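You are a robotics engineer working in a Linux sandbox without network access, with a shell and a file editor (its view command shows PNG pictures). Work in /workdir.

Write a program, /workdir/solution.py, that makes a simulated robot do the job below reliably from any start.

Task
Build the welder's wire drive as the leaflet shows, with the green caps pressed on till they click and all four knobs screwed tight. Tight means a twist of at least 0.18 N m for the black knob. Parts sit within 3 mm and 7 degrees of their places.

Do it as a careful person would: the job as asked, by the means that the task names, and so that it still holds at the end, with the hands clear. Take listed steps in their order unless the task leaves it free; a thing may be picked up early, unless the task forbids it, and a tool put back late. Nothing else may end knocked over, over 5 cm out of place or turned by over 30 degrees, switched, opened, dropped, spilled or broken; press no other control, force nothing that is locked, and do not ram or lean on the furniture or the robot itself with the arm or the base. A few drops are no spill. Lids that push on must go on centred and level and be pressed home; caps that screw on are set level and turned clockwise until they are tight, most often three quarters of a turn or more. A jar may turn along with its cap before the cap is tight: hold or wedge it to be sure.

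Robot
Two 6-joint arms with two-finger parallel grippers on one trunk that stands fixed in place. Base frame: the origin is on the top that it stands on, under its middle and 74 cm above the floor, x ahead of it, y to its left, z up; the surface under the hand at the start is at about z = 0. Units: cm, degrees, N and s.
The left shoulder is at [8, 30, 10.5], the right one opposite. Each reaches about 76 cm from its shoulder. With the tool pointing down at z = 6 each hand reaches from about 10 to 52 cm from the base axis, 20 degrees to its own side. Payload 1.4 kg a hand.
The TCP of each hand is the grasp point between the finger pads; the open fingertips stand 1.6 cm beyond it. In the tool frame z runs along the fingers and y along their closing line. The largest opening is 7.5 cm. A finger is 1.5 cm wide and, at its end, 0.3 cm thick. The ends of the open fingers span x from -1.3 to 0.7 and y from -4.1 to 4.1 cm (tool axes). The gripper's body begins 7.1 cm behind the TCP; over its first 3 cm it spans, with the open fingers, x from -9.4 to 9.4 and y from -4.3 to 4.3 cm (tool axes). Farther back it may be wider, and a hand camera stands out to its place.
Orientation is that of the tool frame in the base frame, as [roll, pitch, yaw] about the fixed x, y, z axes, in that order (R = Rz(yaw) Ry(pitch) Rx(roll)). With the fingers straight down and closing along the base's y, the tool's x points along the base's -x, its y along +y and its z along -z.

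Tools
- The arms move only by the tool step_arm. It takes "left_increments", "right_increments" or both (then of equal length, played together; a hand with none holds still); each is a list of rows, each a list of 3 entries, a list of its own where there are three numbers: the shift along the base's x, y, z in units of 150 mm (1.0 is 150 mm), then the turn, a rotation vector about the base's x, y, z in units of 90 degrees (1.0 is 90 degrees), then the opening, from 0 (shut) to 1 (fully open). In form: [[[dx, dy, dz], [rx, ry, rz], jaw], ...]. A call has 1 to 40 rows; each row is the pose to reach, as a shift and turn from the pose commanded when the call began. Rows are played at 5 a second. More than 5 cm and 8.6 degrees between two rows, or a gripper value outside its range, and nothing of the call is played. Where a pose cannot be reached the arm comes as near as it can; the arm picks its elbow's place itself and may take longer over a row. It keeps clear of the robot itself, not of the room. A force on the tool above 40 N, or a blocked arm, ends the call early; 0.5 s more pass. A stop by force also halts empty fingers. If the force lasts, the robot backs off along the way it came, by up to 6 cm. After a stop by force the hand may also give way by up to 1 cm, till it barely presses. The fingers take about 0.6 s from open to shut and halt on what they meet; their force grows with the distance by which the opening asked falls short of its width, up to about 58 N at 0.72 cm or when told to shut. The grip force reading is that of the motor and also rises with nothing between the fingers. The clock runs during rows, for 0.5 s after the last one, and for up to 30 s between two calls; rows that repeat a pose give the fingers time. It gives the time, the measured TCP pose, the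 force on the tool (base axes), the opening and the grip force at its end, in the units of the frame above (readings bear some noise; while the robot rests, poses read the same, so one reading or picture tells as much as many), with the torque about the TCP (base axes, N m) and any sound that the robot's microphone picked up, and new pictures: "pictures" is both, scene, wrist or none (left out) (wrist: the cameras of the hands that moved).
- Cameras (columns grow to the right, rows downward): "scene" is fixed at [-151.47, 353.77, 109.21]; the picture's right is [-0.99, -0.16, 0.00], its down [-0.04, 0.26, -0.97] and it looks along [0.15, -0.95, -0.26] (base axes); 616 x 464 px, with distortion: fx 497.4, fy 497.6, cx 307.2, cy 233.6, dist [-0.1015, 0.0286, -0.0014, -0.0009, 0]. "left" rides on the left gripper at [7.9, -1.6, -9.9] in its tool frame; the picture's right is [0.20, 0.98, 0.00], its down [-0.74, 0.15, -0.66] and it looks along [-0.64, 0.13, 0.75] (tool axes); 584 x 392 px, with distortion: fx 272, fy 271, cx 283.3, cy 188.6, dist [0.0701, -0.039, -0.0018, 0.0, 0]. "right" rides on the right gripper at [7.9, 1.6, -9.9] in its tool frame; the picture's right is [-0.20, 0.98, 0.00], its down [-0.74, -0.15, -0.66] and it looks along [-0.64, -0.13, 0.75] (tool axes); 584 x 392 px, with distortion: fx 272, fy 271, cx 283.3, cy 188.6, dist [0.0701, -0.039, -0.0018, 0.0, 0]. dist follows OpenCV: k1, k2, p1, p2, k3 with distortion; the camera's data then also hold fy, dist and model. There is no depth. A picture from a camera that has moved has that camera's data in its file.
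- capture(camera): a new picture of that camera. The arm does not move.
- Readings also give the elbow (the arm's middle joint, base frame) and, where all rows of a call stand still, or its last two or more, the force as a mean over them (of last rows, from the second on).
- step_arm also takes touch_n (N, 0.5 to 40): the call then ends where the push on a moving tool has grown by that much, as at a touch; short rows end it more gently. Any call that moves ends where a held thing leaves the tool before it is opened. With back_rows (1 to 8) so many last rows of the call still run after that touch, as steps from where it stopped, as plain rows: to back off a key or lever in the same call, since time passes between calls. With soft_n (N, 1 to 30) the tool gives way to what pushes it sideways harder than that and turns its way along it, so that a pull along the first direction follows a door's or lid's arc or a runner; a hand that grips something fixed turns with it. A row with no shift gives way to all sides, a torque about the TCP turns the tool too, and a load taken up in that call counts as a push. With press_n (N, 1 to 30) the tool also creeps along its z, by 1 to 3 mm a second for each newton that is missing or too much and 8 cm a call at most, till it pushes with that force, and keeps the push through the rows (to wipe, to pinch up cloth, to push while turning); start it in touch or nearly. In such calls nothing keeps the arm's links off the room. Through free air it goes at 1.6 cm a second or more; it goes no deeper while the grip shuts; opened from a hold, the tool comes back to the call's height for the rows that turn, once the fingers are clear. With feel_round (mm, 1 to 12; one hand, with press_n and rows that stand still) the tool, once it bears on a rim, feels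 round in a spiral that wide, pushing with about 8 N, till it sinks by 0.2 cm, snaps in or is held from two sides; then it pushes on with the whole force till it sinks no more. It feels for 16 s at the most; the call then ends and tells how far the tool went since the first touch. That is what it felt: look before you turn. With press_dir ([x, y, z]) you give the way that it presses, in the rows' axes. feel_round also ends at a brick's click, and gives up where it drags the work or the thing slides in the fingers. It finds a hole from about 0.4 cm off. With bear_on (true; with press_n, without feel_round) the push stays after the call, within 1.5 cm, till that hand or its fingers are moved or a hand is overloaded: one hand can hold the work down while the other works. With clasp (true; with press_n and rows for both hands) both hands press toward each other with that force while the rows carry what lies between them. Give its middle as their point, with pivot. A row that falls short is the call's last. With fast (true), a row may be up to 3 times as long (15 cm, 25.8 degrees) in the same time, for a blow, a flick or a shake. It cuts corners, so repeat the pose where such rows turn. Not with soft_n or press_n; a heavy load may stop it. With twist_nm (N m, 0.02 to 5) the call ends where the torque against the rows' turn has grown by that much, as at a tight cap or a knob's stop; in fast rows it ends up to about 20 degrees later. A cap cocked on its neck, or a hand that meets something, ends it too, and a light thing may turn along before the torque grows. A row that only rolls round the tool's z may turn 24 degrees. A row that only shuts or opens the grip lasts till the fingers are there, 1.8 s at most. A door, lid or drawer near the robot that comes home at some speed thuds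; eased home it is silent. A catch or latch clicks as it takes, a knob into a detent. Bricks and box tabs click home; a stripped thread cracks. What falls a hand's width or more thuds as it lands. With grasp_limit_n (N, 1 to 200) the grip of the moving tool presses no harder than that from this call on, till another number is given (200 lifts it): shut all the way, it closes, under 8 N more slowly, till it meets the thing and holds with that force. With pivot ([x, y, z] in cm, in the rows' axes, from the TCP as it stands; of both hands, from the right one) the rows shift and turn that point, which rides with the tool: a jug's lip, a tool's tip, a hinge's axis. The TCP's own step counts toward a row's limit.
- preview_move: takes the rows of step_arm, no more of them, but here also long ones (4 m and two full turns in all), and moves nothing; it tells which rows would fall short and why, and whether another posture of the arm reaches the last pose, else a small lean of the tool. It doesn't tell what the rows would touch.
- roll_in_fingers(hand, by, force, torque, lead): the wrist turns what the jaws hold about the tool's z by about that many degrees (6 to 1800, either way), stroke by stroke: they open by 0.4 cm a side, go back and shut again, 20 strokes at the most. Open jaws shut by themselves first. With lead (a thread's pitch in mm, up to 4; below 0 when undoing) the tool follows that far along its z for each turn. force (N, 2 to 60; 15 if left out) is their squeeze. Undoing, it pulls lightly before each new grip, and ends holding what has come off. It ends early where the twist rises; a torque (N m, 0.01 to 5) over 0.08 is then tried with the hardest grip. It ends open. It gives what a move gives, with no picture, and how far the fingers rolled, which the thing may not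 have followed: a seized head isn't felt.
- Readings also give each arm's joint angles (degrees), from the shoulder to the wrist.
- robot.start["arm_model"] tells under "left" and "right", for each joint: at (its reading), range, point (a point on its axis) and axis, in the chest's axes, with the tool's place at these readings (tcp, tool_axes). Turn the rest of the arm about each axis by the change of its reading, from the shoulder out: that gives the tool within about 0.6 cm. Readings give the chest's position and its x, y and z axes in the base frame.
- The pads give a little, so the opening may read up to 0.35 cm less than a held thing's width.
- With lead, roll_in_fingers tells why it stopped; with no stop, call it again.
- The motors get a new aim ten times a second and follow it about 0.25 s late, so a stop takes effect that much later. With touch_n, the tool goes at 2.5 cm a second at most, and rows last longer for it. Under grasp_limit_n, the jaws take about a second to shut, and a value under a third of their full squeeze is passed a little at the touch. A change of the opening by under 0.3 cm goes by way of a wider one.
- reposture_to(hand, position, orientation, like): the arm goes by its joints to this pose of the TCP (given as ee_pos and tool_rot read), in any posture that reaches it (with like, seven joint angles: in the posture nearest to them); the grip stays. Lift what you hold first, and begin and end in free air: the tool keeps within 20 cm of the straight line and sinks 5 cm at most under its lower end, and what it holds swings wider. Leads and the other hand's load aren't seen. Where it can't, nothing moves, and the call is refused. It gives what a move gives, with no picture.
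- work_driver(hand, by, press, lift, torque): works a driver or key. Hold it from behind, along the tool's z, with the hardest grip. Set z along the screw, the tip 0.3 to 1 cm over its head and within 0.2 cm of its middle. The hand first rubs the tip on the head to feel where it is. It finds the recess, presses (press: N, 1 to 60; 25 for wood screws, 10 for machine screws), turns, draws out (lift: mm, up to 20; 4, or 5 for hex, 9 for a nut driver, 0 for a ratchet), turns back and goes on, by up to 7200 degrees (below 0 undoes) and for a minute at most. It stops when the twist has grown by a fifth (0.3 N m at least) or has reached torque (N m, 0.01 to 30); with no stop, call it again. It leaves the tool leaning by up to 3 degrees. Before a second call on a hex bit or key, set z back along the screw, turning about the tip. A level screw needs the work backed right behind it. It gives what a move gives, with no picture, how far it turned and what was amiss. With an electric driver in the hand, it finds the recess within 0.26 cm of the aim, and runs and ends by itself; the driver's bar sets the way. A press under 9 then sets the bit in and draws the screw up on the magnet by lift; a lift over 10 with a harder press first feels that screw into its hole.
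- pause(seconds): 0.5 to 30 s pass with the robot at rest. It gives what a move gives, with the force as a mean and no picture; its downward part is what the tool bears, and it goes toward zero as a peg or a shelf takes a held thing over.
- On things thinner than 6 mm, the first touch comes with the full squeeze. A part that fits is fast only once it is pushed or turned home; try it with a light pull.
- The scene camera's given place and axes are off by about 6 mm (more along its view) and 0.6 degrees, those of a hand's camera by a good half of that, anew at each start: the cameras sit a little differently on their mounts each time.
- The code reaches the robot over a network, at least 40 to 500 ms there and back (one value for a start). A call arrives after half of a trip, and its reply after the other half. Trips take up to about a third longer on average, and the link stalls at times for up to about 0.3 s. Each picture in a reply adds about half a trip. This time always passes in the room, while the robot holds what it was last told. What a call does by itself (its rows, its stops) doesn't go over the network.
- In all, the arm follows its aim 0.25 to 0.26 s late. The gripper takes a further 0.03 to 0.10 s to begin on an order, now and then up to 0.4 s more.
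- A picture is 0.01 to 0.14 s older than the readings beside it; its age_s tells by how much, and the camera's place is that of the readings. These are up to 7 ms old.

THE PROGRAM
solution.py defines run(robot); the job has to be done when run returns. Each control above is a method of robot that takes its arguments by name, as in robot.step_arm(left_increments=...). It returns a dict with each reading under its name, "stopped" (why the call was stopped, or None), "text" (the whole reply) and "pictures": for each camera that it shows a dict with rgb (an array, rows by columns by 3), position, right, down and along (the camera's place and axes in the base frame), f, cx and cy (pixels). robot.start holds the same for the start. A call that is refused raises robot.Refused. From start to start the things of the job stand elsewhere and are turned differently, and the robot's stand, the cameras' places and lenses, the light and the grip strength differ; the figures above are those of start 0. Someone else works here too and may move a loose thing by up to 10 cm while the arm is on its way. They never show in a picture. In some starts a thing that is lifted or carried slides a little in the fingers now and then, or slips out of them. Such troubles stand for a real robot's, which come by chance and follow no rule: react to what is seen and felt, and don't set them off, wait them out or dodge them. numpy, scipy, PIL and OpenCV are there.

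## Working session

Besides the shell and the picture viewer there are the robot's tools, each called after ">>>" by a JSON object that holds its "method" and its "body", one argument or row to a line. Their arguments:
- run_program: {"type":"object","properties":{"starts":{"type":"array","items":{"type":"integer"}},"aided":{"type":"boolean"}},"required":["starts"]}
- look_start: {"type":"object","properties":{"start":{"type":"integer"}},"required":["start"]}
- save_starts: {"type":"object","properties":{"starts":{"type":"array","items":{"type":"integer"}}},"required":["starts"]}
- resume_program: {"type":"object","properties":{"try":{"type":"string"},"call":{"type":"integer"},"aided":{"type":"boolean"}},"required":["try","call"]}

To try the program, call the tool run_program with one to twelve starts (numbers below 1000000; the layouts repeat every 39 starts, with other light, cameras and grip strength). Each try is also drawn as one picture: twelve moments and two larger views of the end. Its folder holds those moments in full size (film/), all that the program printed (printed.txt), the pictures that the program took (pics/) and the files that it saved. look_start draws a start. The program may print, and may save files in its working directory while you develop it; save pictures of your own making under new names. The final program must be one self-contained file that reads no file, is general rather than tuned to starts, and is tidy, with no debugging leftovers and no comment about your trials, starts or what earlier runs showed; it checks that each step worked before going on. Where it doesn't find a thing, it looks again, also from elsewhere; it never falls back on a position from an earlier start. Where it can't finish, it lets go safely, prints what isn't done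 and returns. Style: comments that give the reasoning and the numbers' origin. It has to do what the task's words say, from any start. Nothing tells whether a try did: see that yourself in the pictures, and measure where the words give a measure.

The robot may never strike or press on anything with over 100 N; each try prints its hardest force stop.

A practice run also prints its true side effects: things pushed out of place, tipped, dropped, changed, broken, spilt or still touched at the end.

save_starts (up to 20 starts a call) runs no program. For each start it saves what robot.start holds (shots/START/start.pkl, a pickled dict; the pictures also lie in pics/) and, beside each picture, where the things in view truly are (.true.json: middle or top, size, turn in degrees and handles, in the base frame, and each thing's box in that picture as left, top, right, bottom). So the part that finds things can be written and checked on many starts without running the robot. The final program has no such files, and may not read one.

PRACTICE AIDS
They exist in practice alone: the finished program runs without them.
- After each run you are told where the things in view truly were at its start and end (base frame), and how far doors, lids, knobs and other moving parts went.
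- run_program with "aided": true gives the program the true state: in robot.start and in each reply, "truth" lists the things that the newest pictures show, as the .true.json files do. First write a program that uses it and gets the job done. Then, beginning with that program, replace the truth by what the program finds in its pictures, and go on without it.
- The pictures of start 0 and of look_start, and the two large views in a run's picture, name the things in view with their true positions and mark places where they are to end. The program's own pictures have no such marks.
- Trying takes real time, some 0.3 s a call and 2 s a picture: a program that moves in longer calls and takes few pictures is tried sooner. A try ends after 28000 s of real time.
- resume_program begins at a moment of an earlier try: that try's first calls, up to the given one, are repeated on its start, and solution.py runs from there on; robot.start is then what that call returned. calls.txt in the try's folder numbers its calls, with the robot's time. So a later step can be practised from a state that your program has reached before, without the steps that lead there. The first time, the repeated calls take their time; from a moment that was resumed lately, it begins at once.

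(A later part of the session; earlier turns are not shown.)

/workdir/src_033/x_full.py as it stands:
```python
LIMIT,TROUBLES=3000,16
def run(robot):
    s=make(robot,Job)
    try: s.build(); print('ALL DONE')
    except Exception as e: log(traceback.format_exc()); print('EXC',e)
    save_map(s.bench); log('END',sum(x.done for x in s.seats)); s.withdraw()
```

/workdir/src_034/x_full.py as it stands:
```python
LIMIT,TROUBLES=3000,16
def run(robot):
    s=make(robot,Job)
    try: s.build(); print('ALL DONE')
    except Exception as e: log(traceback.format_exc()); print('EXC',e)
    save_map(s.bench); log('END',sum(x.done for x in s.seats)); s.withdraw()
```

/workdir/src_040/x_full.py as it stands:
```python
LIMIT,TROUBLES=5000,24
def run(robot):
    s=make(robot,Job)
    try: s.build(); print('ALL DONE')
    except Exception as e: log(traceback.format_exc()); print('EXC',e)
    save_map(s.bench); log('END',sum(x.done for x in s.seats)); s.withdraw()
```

```bash
cd /workdir && cp -r src src_044 && cat src/i_grasps.py
```

```text
# ----------------------------------------------------------------------------
# Planning: how to hold a part, and by way of which places on the table it gets to its seat.
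# ----------------------------------------------------------------------------
HOVER = 4.5  # the hand waits this far behind a grasp, where its camera sees the whole part
LIFT = 1.2  # a part waits this far above its post or frame
HOP = 2.0  # the cost of picking a part up once more; all other costs are weighed against this


def backed(tool, distance):
    return shifted(tool, -distance * tool[..., :3, 2])


class Holds:
    """All holds in which only the pads touch a kind of part. Each is the tool's pose in the part's frame."""

    def __init__(self, kind):
        found = []
        for point, line, width, (x, depth), risk in PINCHES[kind] + [(*pinch, (0, 0.35), 3) for pinch in MAKESHIFTS.get(kind, [])]:
            balls = np.vstack([hand_balls(width + extra) for extra in (0.3, 1.5)])
            for y, pitch in itertools.product([line, -line][:1 + (len(likenesses(kind)) == 1)], np.arange(0, 360, 7.5)):
                z = rot(y, pitch) @ (np.cross(y, X) if y[2] else -Z)
                hold = pose(np.c_[np.cross(y, z), y, z], point) @ pose(None, (-x, 0, depth - TIP))
                if (SHAPES[kind].distance(apply(hold, balls[:, :3])) > balls[:, 3]).all():
                    found.append((hold, width, risk, balls))
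        self.poses, self.widths, self.risks, balls = map(np.array, zip(*found))
        self.grasps = likenesses(kind)[:, None] @ self.poses
        ups = (rests(kind)[:, None, None] @ self.grasps)[..., 2, :]
        heights = np.einsum("rlhi,hbi->rlhb", ups[..., :3], balls[..., :3]) + ups[..., 3:]
        self.above_table = (heights > 1.3 * balls[..., 3]).all(-1)
        # A part let go with a tilt of up to 15 degrees falls into its rest, so one hold can stand in for its neighbours.
        y, z = self.poses[:, :3, 1], self.poses[:, :3, 2]
        tilts = np.degrees(np.arccos(np.clip(z @ z.T, -1, 1)))
        self.swaps = np.where((y @ y.T > 0.99) & (self.risks == self.risks[:, None]) & (tilts < 16), (tilts / 9) ** 2, np.inf)


holds = functools.lru_cache(maxsize=None)(Holds)


def tightness(slack):
    """The cost of having only this share of the room that is wanted."""
    return np.where(slack > 0.1, np.maximum(1.6 / (abs(slack) + 0.1) - 0.5, 0), np.inf)


def awkwardness(arm, tools, lift, hover):
    """The cost of tool poses for the nearness of joint limits and for a stretched elbow, on the way there too."""
    postures = arm.calibration.inverse(np.array([tools, shifted(tools, lift * Z), backed(tools, hover)]), rough=True)
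    return tightness(arm.model.margin(postures).min(0) / 11) + (np.maximum(STRETCHED - postures[..., 2].min(0), 0) / 9) ** 2


def strain(arm, tools, lift, fussy=False):
    """That, and the cost of their lean and their reach."""
    lean = np.degrees(np.arccos(np.clip(-tools[..., 2, 2], -1, 1))) / 47  # a little beyond this the camera grazes the table
    far = np.maximum(np.linalg.norm(tools[..., :2, 3] - arm.base[:2], axis=-1) - 35, 0) / 25
    return awkwardness(arm, tools, lift, HOVER * (not fussy)) + lean ** 8 + (lean ** 2 + far ** 2) * (1 + 5 * fussy)


def crowding(bench, arm, tools, opening, part, hover=0.0):
    """The cost of tool poses for the nearness of other things and of mishaps, and whether the robot might refuse each.

    The hand's corners stand out of its balls, so coarser balls want more room.
    """
    points, radii = arm.bulk(arm.calibration.inverse(tools), round(opening, 1))
    if hover:  # on the way down the blades stay in their own track, but the rest of the hand does not
        points = np.hstack([points] + [points[:, radii > 1.3] - way * tools[:, None, :3, 2] for way in (hover / 2, hover)])
        radii = np.r_[radii, np.tile(radii[radii > 1.3], 2)]
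    room = bench.clearance(points, part, reach=7) - bench.caution * (radii + np.minimum(0.3 * radii, 0.35))
    own = np.min([own_room(bench, arm, arm.calibration.inverse(backed(tools, way)), round(opening)) for way in {0, hover}], 0)
    sunk = np.maximum((1.3 * radii - bench.floor.above_ground(points, margin=0.5)) * (1 + radii), 0).max(1)
    shy = sum(5 * np.exp(-np.sum(((tools - tool) * [1.6, 1.6, 1.6, 0.3]) ** 2, (1, 2))) for tool in bench.mishaps)
    return (tightness((room / np.minimum(0.2 + 0.25 * radii, 0.7)).min(1)) + tightness(np.maximum(own - 0.5, 0.13 + own / 20))
            + np.where(sunk < 0.9 / bench.caution ** 2, 7 * sunk, np.inf) + shy), own < 1.5


def stance(bench, arm, part, T, hold, width, lift, fussy=False):
    """The cost, tool pose and opening of the best way to have a part at the pose T in this hold."""
    tools, hover = T @ likenesses(part.kind) @ hold, HOVER * (not fussy)
    costs, options = strain(arm, tools, lift, fussy), []
    tools, costs = tools[costs < np.inf], costs[costs < np.inf]
    for extra, risk in ([(0.6, 0)] if fussy else [(1.5, 0), (0.8, 1.2)]) if len(tools) else []:
        crowded, doubtful = crowding(bench, arm, tools, width + extra, part, hover)
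        options += zip(costs + risk + crowded, tools, itertools.repeat(width + extra), doubtful)
    for cost, tool, opening, doubtful in sorted(options, key=lambda option: option[0]):
        if cost < np.inf and (not doubtful or arm.may_pass([backed(tool, way) for way in np.linspace(hover, 0, 5)], opening)):
            return cost, tool, opening
    return np.inf, None, None


def stroke(bench, arms, knob, opening):
    """The arm that can turn a knob farthest in one go, and its tool poses, clockwise. Far out, a slight lean helps."""
    # With the tips 3.1 cm above the plate, the pads cover the knob's lobes all its way down.
    pinch, options = apply(bench.body, apply(inv(bench.body), knob.middle) * [1, 1, 0] + 3.5 * Z), []
    for arm, lean in itertools.product(arms, (0, 2, 4, 6)):
        tools = pose(rot(unit(np.cross(pinch - arm.base, Z)), lean), pinch) @ spins(-8, -360) @ pose(DOWN, (TIP - 0.4) * Z)
        free = arm.model.margin(arm.calibration.inverse(tools)) > 3
        if free.any():
            free &= crowding(bench, arm, tools, opening - 0.4, knob)[0] < np.inf
            order = np.roll(np.arange(len(free)), -np.argmin(free))
            longest = max(np.split(order, np.flatnonzero(~free[order])), key=len)[1:]
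            options.append((len(longest) * (1 - lean / 9), arm, tools[longest]))
    merit, arm, tools = max(options, key=lambda option: option[0], default=(0, None, None))
    if merit < 2.5:
        raise Trouble("no hand can turn the knob")
    return arm, tools


def raking(bench, arms, part):
    """How best to drag a part 5 cm into the open with shut fingertips: the arm, its tool pose on the part, and the way. Or None."""
    column, ways, tips = part.middle + box([0], [0], np.arange(-2, 3, 0.1)), circle(5, 0, 16)[:-1], hand_balls(0)[:4, :3]
    top = column[part.shape.distance(apply(inv(part.T), column)) < 0.05][-1]
    paths = part.middle + ways[:, None] * np.array([[0.5], [1], [1.5]])
    snags = np.maximum(part.shape.radius + 3 - bench.clearance(paths, part, reach=7), 0)
    snags += np.maximum(bench.floor.board[cell_of(paths)] + part.shape.radius, 0) * (bench.level(part) == 0)
    turns = Rotation.from_euler("YXZ", box(range(-70, 41, 10), range(-30, 31, 15), range(-105, 106, 15)), degrees=True).as_matrix() @ DOWN
    options = []
    for arm in arms:
        tools = np.array([pose(R, top - min(tips @ R.T, key=lambda tip: tip[2] + 0.2 * norm(tip - tips.mean(0) @ R.T)) + 0.2 * Z)
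                          for R in rot(Z, heading(top - arm.base)) @ turns])
        drawbacks = snags.mean(1) + abs(np.linalg.norm(top + ways - arm.base, axis=1) - 35) / 2
        for way, drawback in sorted(zip(ways, drawbacks - drawbacks.mean()), key=lambda pair: pair[1])[:3]:
            costs = np.maximum(*(awkwardness(arm, shifted(tools, by), 1.5, HOVER) for by in (0, way))) + (1 + tools[:, 2, 2]) * 4
            if len(able := tools[costs < np.inf]):
                crowded = crowding(bench, arm, able, 0, part, HOVER)[0] + crowding(bench, arm, shifted(able, way), 0, part)[0]
                options += [(cost + drawback, arm, tool, way) for cost, tool in zip(costs[costs < np.inf] + crowded, able)]
    for cost, arm, tool, way in sorted(options, key=lambda option: option[0])[:150]:
        if cost < np.inf and arm.may_pass([backed(tool, HOVER), backed(tool, 2), tool, shifted(tool, -Z), shifted(tool, way / 3 - Z)], 0):
            log('raking', f'cost {cost:.1f} lean {angle(tool[:3, 2], -Z):.0f}', arm.calibration.inverse(tool).round(), way, sum(o[0] < cost for o in options))
            return arm, tool, way


def places(bench, arms, part):
    """Poses in which a part could be set down on free, even ground near each arm and between them, with their rests."""
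    floor, radius = bench.floor, part.shape.radius
    even = (abs(floor.board) > radius + 1.5) & (depth_in(floor.unknown) < -radius - 2) & (CELLS[..., 0] > 10)
    cells = (CELLS + BOARD_HEIGHT * (floor.board > 0)[..., None] * Z)[::5, ::5][even[::5, ::5]]
    room = np.min([bench.clearance(cells + z * Z, part, reach=10) for z in (1, 6)], 0)
    awkward = [np.maximum(abs(np.linalg.norm(cells - arm.base, axis=1) - 30) - 5, 0) / 3 for arm in arms]
    spots = []
    for drawback in awkward + [sum(awkward)]:
        merit = np.minimum(room, 9) - drawback - 99 * (room < radius + 2)
        for _ in range(3 if len(cells) else 0):
            spots.append(np.argmax(merit))
            merit[np.linalg.norm(cells - cells[spots[-1]], axis=1) < 9] -= 20
    found = [(pose(None, cells[spot]) @ spin @ rest, n) for spot in set(spots) for n, rest in enumerate(rests(part.kind))
             for spin in spins(360 if part.kind in ROUND and abs(rest[2, 2]) > 0.9 else 45)]
    return [np.array(column) for column in zip(*found)] if found else (np.zeros((0, 4, 4)), np.zeros(0, int))


def least_strain(arms, kind, poses, allowed, lift, fussy=False):
    """The strain of the best likeness, for each pose of a part, each arm and each hold."""
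    grasps = holds(kind).grasps
    at, like, hold = np.nonzero(allowed & (np.einsum("pi,lhi->plh", poses[:, 2, :3], grasps[..., :3, 2]) < -0.48))
    costs = np.full((len(poses), len(arms), grasps.shape[1]), np.inf)
    for n, arm in enumerate(arms):
        np.minimum.at(costs[:, n], (at, hold), strain(arm, poses[at] @ grasps[like, hold], lift, fussy))
    return costs


class Route:
    """The cheapest way of a part to its seat, or with no seat just into a hand.

    Stops on the table pass it to the other hand or set it upright. The first hop is made by `arm`, which opens to
    `opening` and takes the part in `hold`, where it is `width` wide. It lets go at the pose `drop`, where the part
    then has the pose `stop`. Both are None if there is no stop.
    """

    def __init__(self, bench, arms, part, seat):
        self.bench, self.arms, self.part, self.seat, self.stances = bench, arms, part, seat, {}
        self.difficulty = np.inf  # the cost of the first grasp alone
        # The measured height is less sure than that the part lies on the table or on a board.
        bottom = apply(part.T, part.shape.corners)[:, 2].min()
        level = bottom if bottom > 2.2 else bench.level(part)
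        # The nodes: the seat, where the part lies, and then the stops.
        self.poses = np.array([seat.pose(bench.body) if seat else part.T, shifted(part.T, (level - bottom) * Z)])
        self.costs, risks = least_strain(arms, part.kind, self.poses, True, 1), holds(part.kind).risks
        self.costs[0] = least_strain(arms, part.kind, self.poses[:1], risks < 3, seat.entry + LIFT, fussy=True) if seat else 0
        self.cost = self.solve()
        if seat and self.cost >= self.costs[0].min() + self.costs[1].min() + 2 * HOP + 0.5:
            poses, numbers = places(bench, arms, part)
            self.poses = np.vstack([self.poses, poses])
            self.costs = np.vstack([self.costs, least_strain(arms, part.kind, poses, holds(part.kind).above_table[numbers], 3)])
            self.cost = self.solve()

    @property
    def too_hard(self):
        """Whether the part had better be raked out first. Each time that has not helped, a harder grasp is dared."""
        return self.difficulty > (6 + 3 * self.bench.misses["rake"]) * HOP and not self.part.on_body

    def stance(self, node, arm, hold):
        if node == 0 and not self.seat:
            return 0, None, None
        held, lift = holds(self.part.kind), self.seat.entry + LIFT if node == 0 else 1 if node == 1 else 3
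        return stance(self.bench, self.arms[arm], self.part, self.poses[node], held.poses[hold], held.widths[hold], lift, node == 0)

    def solve(self):
        """Find the best way by strain alone, add the crowding along it, which is slow to reckon, and repeat until it stays best."""
        held = holds(self.part.kind)
        missed = np.array([self.bench.misses[self.part.kind, width] for width in held.widths]) ** 2
        detours = np.linalg.norm(self.poses[:, None, :3, 3] - self.poses[:2, :3, 3], axis=2).sum(1) / 100
        for _ in range(400):
            value = np.full(len(self.poses), np.inf)
            seating = self.costs[0] + 3 * held.risks * bool(self.seat)
            for _ in range(5):
                arriving = self.costs + value[:, None, None]
                arriving[1] = np.inf
                stopping = arriving.min(0)[:, None] + held.swaps
                leaving = self.costs + np.minimum(seating, stopping.min(2)) + held.risks + HOP + detours[:, None, None]
                leaving[1] += missed
                value[1:] = leaving[1:].min((1, 2))
            if value[1] == np.inf:
                break
            way, node = [], 1
            while node and len(way) < 10:
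                arm, hold = np.unravel_index(leaving[node].argmin(), leaving[node].shape)
                swap = stopping[arm, hold].argmin()
                direct = seating[arm, hold] <= stopping[arm, hold, swap]
                way += [(node, arm, hold), (0, arm, hold) if direct else (arriving[:, arm, swap].argmin(), arm, swap)]
                node = way[-1][0]
            if all(key in self.stances for key in way):
                (_, arm, hold), (node, _, _) = way[:2]
                self.arm, self.width = self.arms[arm], held.widths[hold]
                self.difficulty, tool, self.opening = self.stances[way[0]]
                self.hold = inv(self.poses[1]) @ tool
                self.stop, self.drop = (self.poses[node], self.stances[way[1]][1]) if node else (None, None)
                return value[1]
            for key in set(way) - set(self.stances):
                self.stances[key] = self.stance(*key)
                self.costs[key] = self.stances[key][0]
        return np.inf
```

```bash
cd /workdir && cat t87.py; cat t88.py; cat src/x_full.py; cat mk.sh; wc -l src/*.py
```

```text
import dev
from dev import *
dev.log=print
for run,n,k in ('040_start179',353,'steel'),('040_start179',456,'steel'),('040_start167',443,'cap'),('040_start179',100,'arm'),('040_start185',400,'cap'):
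    s=job_at(run,n); p=max([p for p in s.bench.loose if p.kind==k],key=lambda p:abs(norm(p.middle-s.arms[0].base)-35)); t=time.time(); print(run,k,p.middle,end=' '); r=raking(s.bench,s.arms,p); print('  ',r is not None,round(time.time()-t,1),Route(s.bench,s.arms,p,None).difficulty)
from dev import *
import collections
m,out=pickle.load(open('runs/043_start167/guard.pkl','rb')); s=job_at('040_start167',441); a=s.arms[0]
for k,v in collections.Counter((o[0],o[1],re.sub(r'-?\d+\.\d+','#',o[4])[:150]) for o in out).most_common(12): print(v,k)
O=[o for o in out if o[1]==0]; ok=np.array(['short' not in o[4] for o in O]); own=own_room(s.bench,a,np.array([o[3] for o in O]),0)
for lo in np.arange(-2,3,.5): k=(own>=lo)&(own<lo+.5); print(lo,k.sum(),ok[k].sum(),end=' | ')
print()
G=sorted([(apply(o[2],TIP*Z)-m,o) for o,k in zip(O,ok) if k],key=lambda x:x[0][0])
np.set_printoptions(precision=1,suppress=True)
for d,o in G[:22]: print(d,o[3].round(),o[2][:3,2],own_room(s.bench,a,o[3][None],0))
LIMIT,TROUBLES=300,8
def run(robot):
    s=make(robot,Job)
    try: s.build(); print('ALL DONE')
    except Exception as e: log(traceback.format_exc()); print('EXC',e)
    save_map(s.bench); log('END',sum(x.done for x in s.seats)); s.withdraw()
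#!/bin/sh
cd /workdir; (printf "import os\nos.environ['OMP_NUM_THREADS']=os.environ['OPENBLAS_NUM_THREADS']='1'\n"; cat src/[a-w]_*.py src/x_dev.py "$@") > solution.py
   158 src/a_geom.py
    88 src/b_shape.py
   178 src/c_models.py
   212 src/d_view.py
   266 src/e_arm.py
   168 src/f_find.py
   269 src/g_bench.py
   134 src/g_strays.py
    87 src/h_ways.py
   230 src/i_grasps.py
   128 src/j_job.py
    34 src/k_seats.py
   385 src/l_fitter.py
   156 src/m_run.py
    36 src/x_basic.py
    73 src/x_dev.py
    16 src/x_drop.py
    17 src/x_far.py
     6 src/x_full.py
    19 src/x_guard.py
    16 src/x_prev.py
    12 src/x_prev2.py
    10 src/x_prev3.py
    16 src/x_probe.py
    16 src/x_rub.py
     7 src/x_run10.py
    18 src/x_run11.py
    59 src/x_run12.py
    39 src/x_run13.py
    51 src/x_run8.py
    17 src/x_run9.py
     6 src/x_survey.py
  2927 total
```

```bash
cd /workdir && cat src/l_fitter.py
```

```text
# ----------------------------------------------------------------------------
# Handling the parts.
# ----------------------------------------------------------------------------
GRIP = 40  # N; at this the pads slip on a knob at about 0.4 N m, which spares its thread
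KNOB_OPENING = 3.7


class Fitter(Scout):
    def route(self, part, seat):
        return Route(self.bench, self.arms, part, seat)

    @contextlib.contextmanager
    def attempt(self, tool):
        """If the work inside goes wrong, later plans shy away from this tool pose."""
        try:
            yield
        except Trouble:
            self.bench.mishaps.append(tool)
            raise

    def approach(self, part, seat, route):
        """Bring a hand over a part and look, until the part lies as the plan took it to. Gives the route and the grasp."""
        bench, kind = self.bench, part.kind
        for n in range(4):
            if route.cost == np.inf or n and route.too_hard:
                raise Trouble(f"there is no way to take the {part.kind}")
            arm, before, planned = route.arm, part.T, part.T @ route.hold
            with self.attempt(planned):
                self.travel(arm, arm.calibration.inverse(backed(planned, HOVER)), route.opening)
                view = arm.look()
                if not part.on_body:
                    bench.notice(arm, view, anew=part)
                if part.T is before:  # glare or neighbours spoil its colour, so its edges have to do
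                    match = bench.measure(arm, view, part)
                    if match.support > (0.3 if part.on_body else 0.5) and part in bench.loose:
                        part.T = match.T
                    else:
                        bench.lose(part)
                if part.T is before or part.kind != kind:
                    raise Trouble(f"the {kind} is not where it was")
            grasp = min(part.T @ likenesses(part.kind) @ route.hold, key=lambda tool: gap(tool, planned)[1])
            log('approach', part.kind, part.middle, part.rest, arm.name, f'cost {route.cost:.1f} lean {angle(grasp[:3, 2], -Z):.0f} score {part.score:.1f}', np.array(gap(grasp, planned)), route.stop is not None, true_error(self, part))
            if np.less(gap(grasp, planned), (0.9 + 0.1 * n, 10 + 3 * n)).all():
                return route, grasp
            route = self.route(part, seat)
        raise Trouble(f"the {part.kind} looks different each time")

    def rake(self, part, arm, tool, way):
        """Drag a part that is hard to take, with the shut fingertips bearing on it with about 5 N."""
        before = part.middle
        self.travel(arm, arm.calibration.inverse(backed(tool, HOVER)), 0.1)
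        self.bench.notice(arm, arm.look(), anew=part)
        log('rake', part.kind, before, part.middle - before, part in self.bench.loose, true_error(self, part))
        if part not in self.bench.loose or norm(part.middle - before) > 2:
            raise Trouble(f"the {part.kind} is not where it was")
        tool = shifted(tool, part.middle - before)
        if arm.reach(shifted(tool, 0.7 * Z), 0.15) and arm.shift(-(1.2 + arm.height_doubt) * Z):
            log('  on it', arm.tool[:3, 3] - tool[:3, 3], arm.reading('wrist_force'))
            arm.shift(way)
            log('  raked', arm.tool[:3, 3] - tool[:3, 3], arm.reading('wrist_force'))
            part.T = shifted(part.T, way)
        else:
            self.bench.mishaps.append(tool)
        arm.slide(shifted(backed(arm.tool, HOVER - 1), Z))
        self.bench.lose(part)
        self.bench.notice(arm, arm.look())

    def pick(self, part, route, grasp):
        arm = route.arm
        if arm.reach(backed(grasp, 1.8), 0.25):
            arm.reach(grasp, 0.13)
        short = apply(inv(grasp), arm.tool[:3, 3])
        log('  at grasp', short)
        # The tips are to stop 0.3 cm above the table, so they may meet it first. They would spring if they shut bearing on it.
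        reached = norm(short * [1, 1, 0.6]) < 1.35 - self.bench.caution + self.bench.misses[part.kind, route.width] / 20
        if reached and short[2] < -0.25:
            arm.slide(arm.tool)
        if reached:
            arm.grip(0, grasp_limit_n=GRIP)
        if not reached or not -0.7 < arm.width - route.width < 0.3 or part.on_body and self.stays_down(arm):
            self.bench.misses[part.kind, route.width] += 1
            arm.grip(route.opening)
            arm.slide(backed(grasp, HOVER))
            arm.follow([arm.raised(arm.aim, 2.5)])
            raise Trouble(f"the fingers missed the {part.kind}")
        arm.held, arm.hold = part, inv(part.T) @ grasp @ pose(None, apply(inv(grasp), arm.tool[:3, 3]) * [1, 0, 1])
        self.bench.loose.remove(part)
        self.bench.misses.clear()
        arm.slide(shifted(grasp, max(PLATE_HEIGHT + POST_TOP + 0.6 - part.T[2, 3], 1.5) * Z) if part.on_body
                  else shifted(backed(grasp, HOVER - 1.5), 1.5 * Z))
        self.measure_hold(arm, arm.look(), first=True)

    def measure_hold(self, arm, view, first=False):
        """Fit the part in the fingers: as it was, as if it had slid and turned between the pads, and at first also upside down."""
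        part, T, doubt = arm.held, inv(arm.hold), 0.2 if first else 0.08
        view = view.seen_from(arm.mount)
        spin = spread_of(0, 1, T[:3, :3] @ part.shape.middle)[:, 3:] @ T[:3, 2] * (7 if part.kind in ROUND else 10 * doubt)
        guesses = [(way, spread_of((doubt, 0.04, doubt), 3 * doubt)) for way in either_way_up(part.kind, T)[:1 + first]]
        guesses.append((T, spread_of((0.5, 0.04, 0.5), (1.5, 15, 1.5))))
        matches = [view.fit(part.shape, guess, np.c_[spread, spin], [arm.fingers(view)]) for guess, spread in guesses]
        match = max(matches, key=lambda match: match.support + 0.08 * (match is matches[0]))  # more freedom alone gains less
        log('  hold', f'w {arm.width:.2f} sup', np.array([m.support for m in matches]), apply(match.T, part.shape.middle) - apply(T, part.shape.middle), rotvec(match.T @ inv(T)))
        SPY.note('hold', dict(n=SPY.n, kind=part.kind, T0=T, T=match.T, mount=arm.mount, w=arm.width, h=arm.name, sup=match.support))
        if match.support < 0.2 or arm.width < 0.5:
            raise Trouble(f"the {part.kind} is not in the fingers as it should be")
        arm.hold, part.T = inv(match.T), arm.tool @ match.T

    def let_go(self, arm, away, extra=0.8):
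        part, tool = arm.held, arm.tool
        part.T, arm.held = tool @ inv(arm.hold), None
        self.bench.loose.append(part)
        arm.slide(shifted(tool, -0.1 * Z))  # or the hand would spring to its command as it opens
        arm.grip(arm.width + extra)
        for _ in range(3):
            if arm.slide(shifted(tool, away), 0.8) and gap(arm.tool, shifted(tool, away))[0] < 0.8:
                break
        arm.follow([arm.raised(arm.aim, 2)])

    def set_down(self, arm, drop, slack=1.0):
        """Set the held part down on the table, with the tool within `slack` of this pose."""
        with self.attempt(drop):
            self.travel(arm, arm.calibration.inverse(shifted(drop, 3 * Z)))
            with contextlib.suppress(Trouble):
                self.measure_hold(arm, arm.look())
            corners = apply(drop @ inv(arm.hold), arm.held.shape.corners)
            drop = shifted(drop, (self.bench.floor.height(corners.mean(0)) - corners[:, 2].min()) * Z)
            arm.reach(shifted(drop, Z), 0.3)
            arm.slide(shifted(drop, -0.3 * Z), 0.4)
            log('  set down', (arm.tool @ inv(arm.hold))[:3, 3], arm.tool[:3, 3] - drop[:3, 3], arm.reading('wrist_force'))
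            if gap(arm.tool, drop)[0] > slack:
                arm.slide(shifted(drop, 4 * Z))
                raise Trouble(f"the {arm.held.kind} does not get down to the table")
        self.let_go(arm, -3 * drop[:3, 2], 1.5)

    def put_away(self, arm):
        """Get a part that cannot be put in as it is held back onto the table; at worst askew, with the fingers straight down."""
        part, options = arm.held, []
        for T, rest in zip(*places(self.bench, [arm], part)):
            for hold, drawback in (arm.hold, HOP * bool(rest)), (pose(DOWN, 3.5 * Z), 5 * HOP):
                cost, drop, _ = stance(self.bench, arm, part, T, hold, arm.width, 3)
                options.append((cost + drawback, drop))
        for cost, drop in sorted(options, key=lambda option: option[0])[:8]:
            if arm.held and arm.width > 0.5 and cost < np.inf:
                with contextlib.suppress(Trouble):
                    self.set_down(arm, drop, 2.5)  # it may have slid down in the fingers

    def watch_body(self, arm, view):
        """Find the body in a picture. It stands loose, so a misfit beyond the arm's errors means that it has been moved."""
        bench = self.bench
        borne = [part for part in bench.built + bench.loose if part.on_body]

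        def fit(T, spread):
            blockers = [(part.shape, T @ inv(bench.body) @ part.T, 0.1) for part in borne]
            return view.fit(BODY, T, spread, blockers + arm.blockers(view))

        match = fit(bench.body, spread_of(0.2, 0.5, bench.body[:3, 3] - view.eye))
        if match.support < 0.36:  # a right fit finds half of the edges, a wrong one a sixth
            wide = spread_of((1.3, 1.3, 0.1), (0.3, 0.3, 7))
            guesses = [fit(shifted(bench.body, offset), wide) for offset in box(range(-9, 10, 3), range(-9, 10, 3), [0])]
            match = fit(max(guesses + [match], key=lambda guess: (guess.support - 0.2) * guess.length).T, wide / 3)
        log('  body', f'sup {match.support:.2f}', match.T[:3, 3] - bench.body[:3, 3], rotvec(match.T @ inv(bench.body)))
        if match.support < 0.3:
            raise Trouble("the body does not show as it should")
        if gap(match.T, bench.body)[0] > 0.8 or abs(rotvec(match.T @ inv(bench.body))[2]) > 1.2:
            log('BODY MOVED')
            move = pose(rot(Z, heading(match.T[:3, 0])), [*match.T[:2, 3], PLATE_HEIGHT]) @ inv(bench.body)
            bench.body = move @ bench.body
            for part in borne:
                part.T = move @ part.T
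        self.learn(arm, view, match)

    def body_pictures(self):
        """Up to four close views of the plate from unlike sides, each with its blockers."""
        points = apply(self.bench.body, box(range(-6, 7, 3), range(-9, 10, 3), [1]))
        weights, pictures = np.ones(len(points)), []
        for _ in range(8):
            if len(pictures) < 4 and (arm := self.face(points, weights, (18, 27), [view.eye for view, _ in pictures])):
                view = arm.look()
                with contextlib.suppress(Trouble):
                    self.watch_body(arm, view)
                    pictures.append((view, self.bench.blockers(arm, view)))
                    weights[view.shows(points, [arm.fingers(view)], 15)] /= 3
        return pictures

    def sight(self, arm, seat):
        """Take a picture over the body. Gives the view and the seat's pose as this arm has to aim for it."""
        bench, view = self.bench, arm.look()
        if arm.held:
            self.measure_hold(arm, view)
        self.watch_body(arm, view)
        if arm.held:
            arm.held.T = view.camera @ inv(arm.hold @ arm.mount)
            log('  part', apply(inv(seat.pose(bench.body)), arm.held.T[:3, 3]), f'tilt {angle(arm.held.T[:3, 2], Z):.1f}', true_error(self, arm.held))
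        if seat.on:
            carrier = seat.on.part
            spread = spread_of((0.02, 0.02, 0.01), (0.1, 0.1, 1.5), carrier.middle - carrier.T[:3, 3])
            found = view.fit(carrier.shape, carrier.T, spread, bench.blockers(arm, view, carrier))
            log('  carrier', f'sup {found.support:.2f} len {found.length:.0f}', apply(inv(seat.on.pose(bench.body)) @ found.T, 5.5 * X) - 5.5 * X)
            carrier.T = found.T
        SPY.note('sight', dict(n=SPY.n, camera=view.camera, mount=arm.mount, w=arm.width, h=arm.name, body=bench.body, seat=(seat.kind, seat.pose(bench.body)), held=arm.held and arm.held.T, built=[(p.kind, p.T) for p in bench.built]))
        return view, arm.tool @ arm.mount @ inv(view.camera) @ seat.pose(bench.body)

    def lower(self, arm, tool, seat):
        """Lower the held part until the tool has this pose. Where it bears on a rim before that, rub it in."""
        def height():
            return arm.tool[2, 3] - tool[2, 3]

        arm.reach(shifted(tool, (seat.entry + 0.4) * Z), 0.07)
        log('  above', arm.tool[:3, 3] - tool[:3, 3])
        # Once on its pin, a pressure roller is drawn back, or it might come to sit on the steel roller's rim.
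        wanted, rubs, aside = height(), 0, 0.35 * self.bench.body[:3, 0] * (seat.kind == "roller")
        while wanted > -0.3:
            if aside.any() and height() < seat.entry - 0.4:
                arm.shift(aside)
                aside = 0 * aside
            step = 1.2 if wanted > 1.0 else wanted + 0.4
            arm.shift(-step * Z)
            wanted -= step
            log('  down', f'{wanted:.2f}', arm.tool[:3, 3] - tool[:3, 3], arm.reading('wrist_force'))
            if height() > max(wanted + 0.55, 0.28):
                rubs += 1
                if rubs > 3 or not arm.rub():
                    return False
                log('  felt', arm.tool[:3, 3] - tool[:3, 3], arm.reading('wrist_force'), rotvec(arm.tool @ inv(tool)))
                wanted = max(height(), 0.01)
                arm.slide(pose(tool[:3, :3], arm.tool[:3, 3]))
        return True

    def stays_down(self, arm):
        """Whether the held part stands a pull of about 4 N, as a knob does once its thread has caught. 7 N would tip the body."""
        start = arm.tool
        arm.slide(shifted(start, 0.9 * Z), 0.3, rest=2)
        risen = arm.tool[2, 3] - start[2, 3]
        log('  pull', f'{risen:.2f}', arm.reading('wrist_force'))
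        arm.slide(shifted(start, -0.3 * Z), 0.4)
        return risen < 0.4

    def fit_in(self, arm, seat):
        """Take the held part to its seat, put it in, and look whether it sits right."""
        bench, part, lift, clicks = self.bench, arm.held, seat.entry + LIFT, self.link.clicks
        cost, tool, _ = stance(bench, arm, part, shifted(seat.pose(bench.body), 0.3 * Z), arm.hold, arm.width, lift - 0.4, fussy=True)
        if cost == np.inf:
            bench.mishaps.append(seat.pose(bench.body) @ arm.hold)
            raise Trouble(f"the {part.kind} cannot be put in as it is held")
        log('fit_in', f'cost {cost:.1f} lean {angle(tool[:3, 2], -Z):.0f}', arm.calibration.inverse(tool).round())
        with self.attempt(tool):
            self.travel(arm, arm.calibration.inverse(shifted(tool, (lift - 0.3) * Z)))
            for _ in range(3):
                tool = nearest(part.kind, self.sight(arm, seat)[1], arm.tool @ inv(arm.hold)) @ arm.hold
                down = self.lower(arm, tool, seat)
                if self.link.clicks > clicks:  # the cap is home, and would now lift its arm along
                    break
                view, goal = self.sight(arm, seat)[0], seat.pose(bench.body)
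                if view.across(part.T[:3, 3], goal[:3, 3]) < 0.25 and gap(part.T, goal)[0] < (0.5 if down else 0.33):
                    break
                if seat.kind == "knob" and self.stays_down(arm):
                    break
                arm.reach(shifted(tool, lift * Z), 0.3)
            else:
                bench.strays = dict.fromkeys(bench.strays, True)  # one that was overlooked may be in the way
                raise Trouble(f"the {part.kind} does not go in")
            if seat.on:  # the pressure arm is at its place when the rollers touch; this pushes it there with about 3 N
                sideways = seat.on.part.T[:3, 1]
                arm.slide(shifted(arm.tool, -0.9 * (sideways @ bench.body[:3, 0]) * sideways - 0.2 * Z), 0.25, rest=1)
            self.let_go(arm, min(lift, 2.5) * Z)
            bench.built.append(bench.loose.pop())
            seat.part, seat.done = part, seat.kind not in FASTENED
            self.check(arm, seat)

    def find_stray(self, kind, likely=()):
        """A part of this kind that is on the body but not on the map, or None. It may well have one of the `likely` poses."""
        pictures = self.body_pictures()
        SPY.note('stray', dict(n=SPY.n, kind=kind, count=len(pictures), body=self.bench.body, built=[(p.kind, p.T) for p in self.bench.built], views=[(v.camera, v.cast, b[0][1]) for v, b in pictures]))
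        self.bench.strays[kind] = not pictures
        return StraySearch(self.bench, pictures, kind, self.chance).result(likely) if pictures else None

    def check(self, arm, seat):
        """Look whether a seat's part sits in it. One that does shows about half of its edges, within 0.2 cm and 5 degrees."""
        part = seat.part
        with contextlib.suppress(Trouble):
            view, _ = self.sight(arm, seat)
            part.T = nearest(part.kind, seat.pose(self.bench.body), part.T)
            match = self.bench.measure(arm, view, part, shift=0.15, turn=5)
            off = view.across(apply(match.T, part.shape.middle), part.middle)
            turn = gap(match.T, nearest(part.kind, part.T, match.T))[1]
            log('  RESULT', part.kind, f'sup {match.support:.2f} off {off:.2f} turn {turn:.1f}', true_error(self, part))
            if match.support > 0.35 and off < 0.25 and turn < 6:
                return
        self.second_look(seat)

    def second_look(self, seat):
        """One picture can mislead, so a doubtful part is found afresh from several sides. Out of its seat, it is loose again."""
        bench, part = self.bench, seat.part
        bench.built.remove(part)
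        found = self.find_stray(part.kind, [part.T])
        log('  SECOND', part.kind, found and (found.score, np.array(gap(found.T, nearest(part.kind, part.T, found.T)))))
        leeway = 0.8 if seat.kind in FASTENED or seat.on else 0.3  # these sink as they are fastened, or swing with their arm
        if found and np.less(gap(found.T, nearest(part.kind, seat.pose(bench.body), found.T)), (leeway, 6)).all():
            bench.built.append(part)
            return
        seat.part, seat.done = None, False
        if found:
            bench.loose.append(found)
        else:
            bench.lose(part)
        raise Trouble(f"the {part.kind} does not sit right")

    def press_home(self, seat):
        """Push on a cap with shut fingers until it clicks. The arm gives way by a cm for each 6 N, so this ends near 25 N."""
        cap, clicks, options = seat.part, self.link.clicks, []
        for arm, pitch in itertools.product(self.arms, range(-21, 22, 7)):
            # Of leaning fingers, the lower corner goes on the cap's middle.
            hold = pose(rot(Y, pitch) @ DOWN, cap.shape.corners.max(0) * Z) @ pose(None, (np.clip(pitch / 30, -0.45, 0.45), 0, -TIP))
            options.append((*stance(self.bench, arm, cap, cap.T, hold, 0, 1.5, fussy=True)[:2], arm))
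        cost, tool, arm = min(options, key=lambda option: option[0])
        if cost == np.inf:
            raise Trouble("no hand can press the cap")
        with self.attempt(tool):
            self.travel(arm, arm.calibration.inverse(shifted(tool, 1.5 * Z)), 0.1)
        tool = shifted(tool, self.sight(arm, seat)[1][:3, 3] - cap.T[:3, 3])
        arm.reach(shifted(tool, 0.5 * Z))
        for _ in range(5):
            if self.link.clicks > clicks or not arm.shift(-Z):
                break
            log('  press', arm.tool[:3, 3] - tool[:3, 3], arm.reading('wrist_force'))
        arm.shift(-0.5 * Z)
        arm.slide(shifted(tool, 1.5 * Z))
        arm.follow([arm.raised(arm.aim, 2)], 3)
        self.check(arm, seat)

    def tighten(self, seat):
        """Screw a knob down, stroke by stroke, until it stands a twist of about 0.3 N m."""
        def twist():
            """The hand's roll trails its command by a degree for each 0.13 N m, friction included."""
            return 0.13 * rotvec(arm.model.forward(arm.joints) @ inv(arm.model.forward(arm.aim)))[2]

        def nudge(turn):
            arm.slide(turned(tools[0], rot(Z, -turn), tools[0][:3, 3]))
            log('    twist', f'{twist() - idle:.2f}', arm.reading('torque')[2], arm.reading('finger_force'))
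            return twist()

        arm, tools = stroke(self.bench, self.arms, seat.part, KNOB_OPENING)
        log('tighten', arm.name, 8 * len(tools), f'lean {angle(tools[0][:3, 2], -Z):.0f}')
        self.travel(arm, arm.raised(arm.calibration.inverse(tools[0]), 2.8), KNOB_OPENING)
        self.sight(arm, seat)
        # A command 0.5 cm too low pushes with 3 N, so that the thread bites.
        back, forth = arm.calibration.inverse(tools), arm.calibration.inverse(shifted(tools, -0.5 * Z))
        arm.reach(arm.calibration.forward(arm.raised(back[0], 2.3)), 0.15)
        arm.follow([back[0]])
        arm.reach(tools[0])
        stiff, idle = 0, 0.09  # how many grips in a row have met resistance, and the twist that open fingers show
        for _ in range(6 + 8 * 45 // len(tools)):  # the thread has six turns, and a turn has 45 rows
            idle = np.mean([nudge(turn) for turn in (3, 5, 7)]) if stiff else idle
            arm.grip(0, grasp_limit_n=1.5 * GRIP if stiff or seat.turns > 7 else GRIP)
            if abs(arm.width - 2.6) > 0.4:
                break
            if stiff:
                greatest = 0
                for turn in np.arange(10.5, 29, 3.5):  # no such step can add more than 0.2 N m
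                    greatest = greatest if greatest > 0.29 else max(greatest, nudge(turn) - idle)
                seat.done = greatest > (0.29 if stiff < 3 else 0.22)  # a weak grip may slip before the higher mark
                stiff = (stiff + 1) * (greatest > 0.15)
            else:
                stiff = not arm.play(forth, twist_nm=0.27) or twist() > idle + 0.09
            end = np.argmin(abs(back[:, 5] - arm.joints[5]))
            seat.turns += end / 45
            log('   stroke', f'{seat.turns:.2f} lag {twist():.2f}', arm.tool[:3, 3] - tools[end][:3, 3], arm.reading('wrist_force'), arm.reading('torque')[2])
            arm.slide(arm.tool)
            arm.grip(KNOB_OPENING)
            if seat.done and seat.turns > 3:
                break
            if seat.done:  # stuck this early it is cocked, so it is turned back for a new start
                log('COCKED')
                arm.play(back[end:])
                arm.grip(0)
                seat.done, seat.turns, stiff, end = False, 0, 0, -1
            arm.play(back[end::-1])
        arm.grip(KNOB_OPENING)
        arm.follow([arm.raised(arm.aim, 4)])
        if not seat.done:
            self.second_look(seat)
            raise Trouble("the knob does not get tight")
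        seat.part.T = shifted(seat.part.T, (THREAD_END - THREAD_START) * Z)
```

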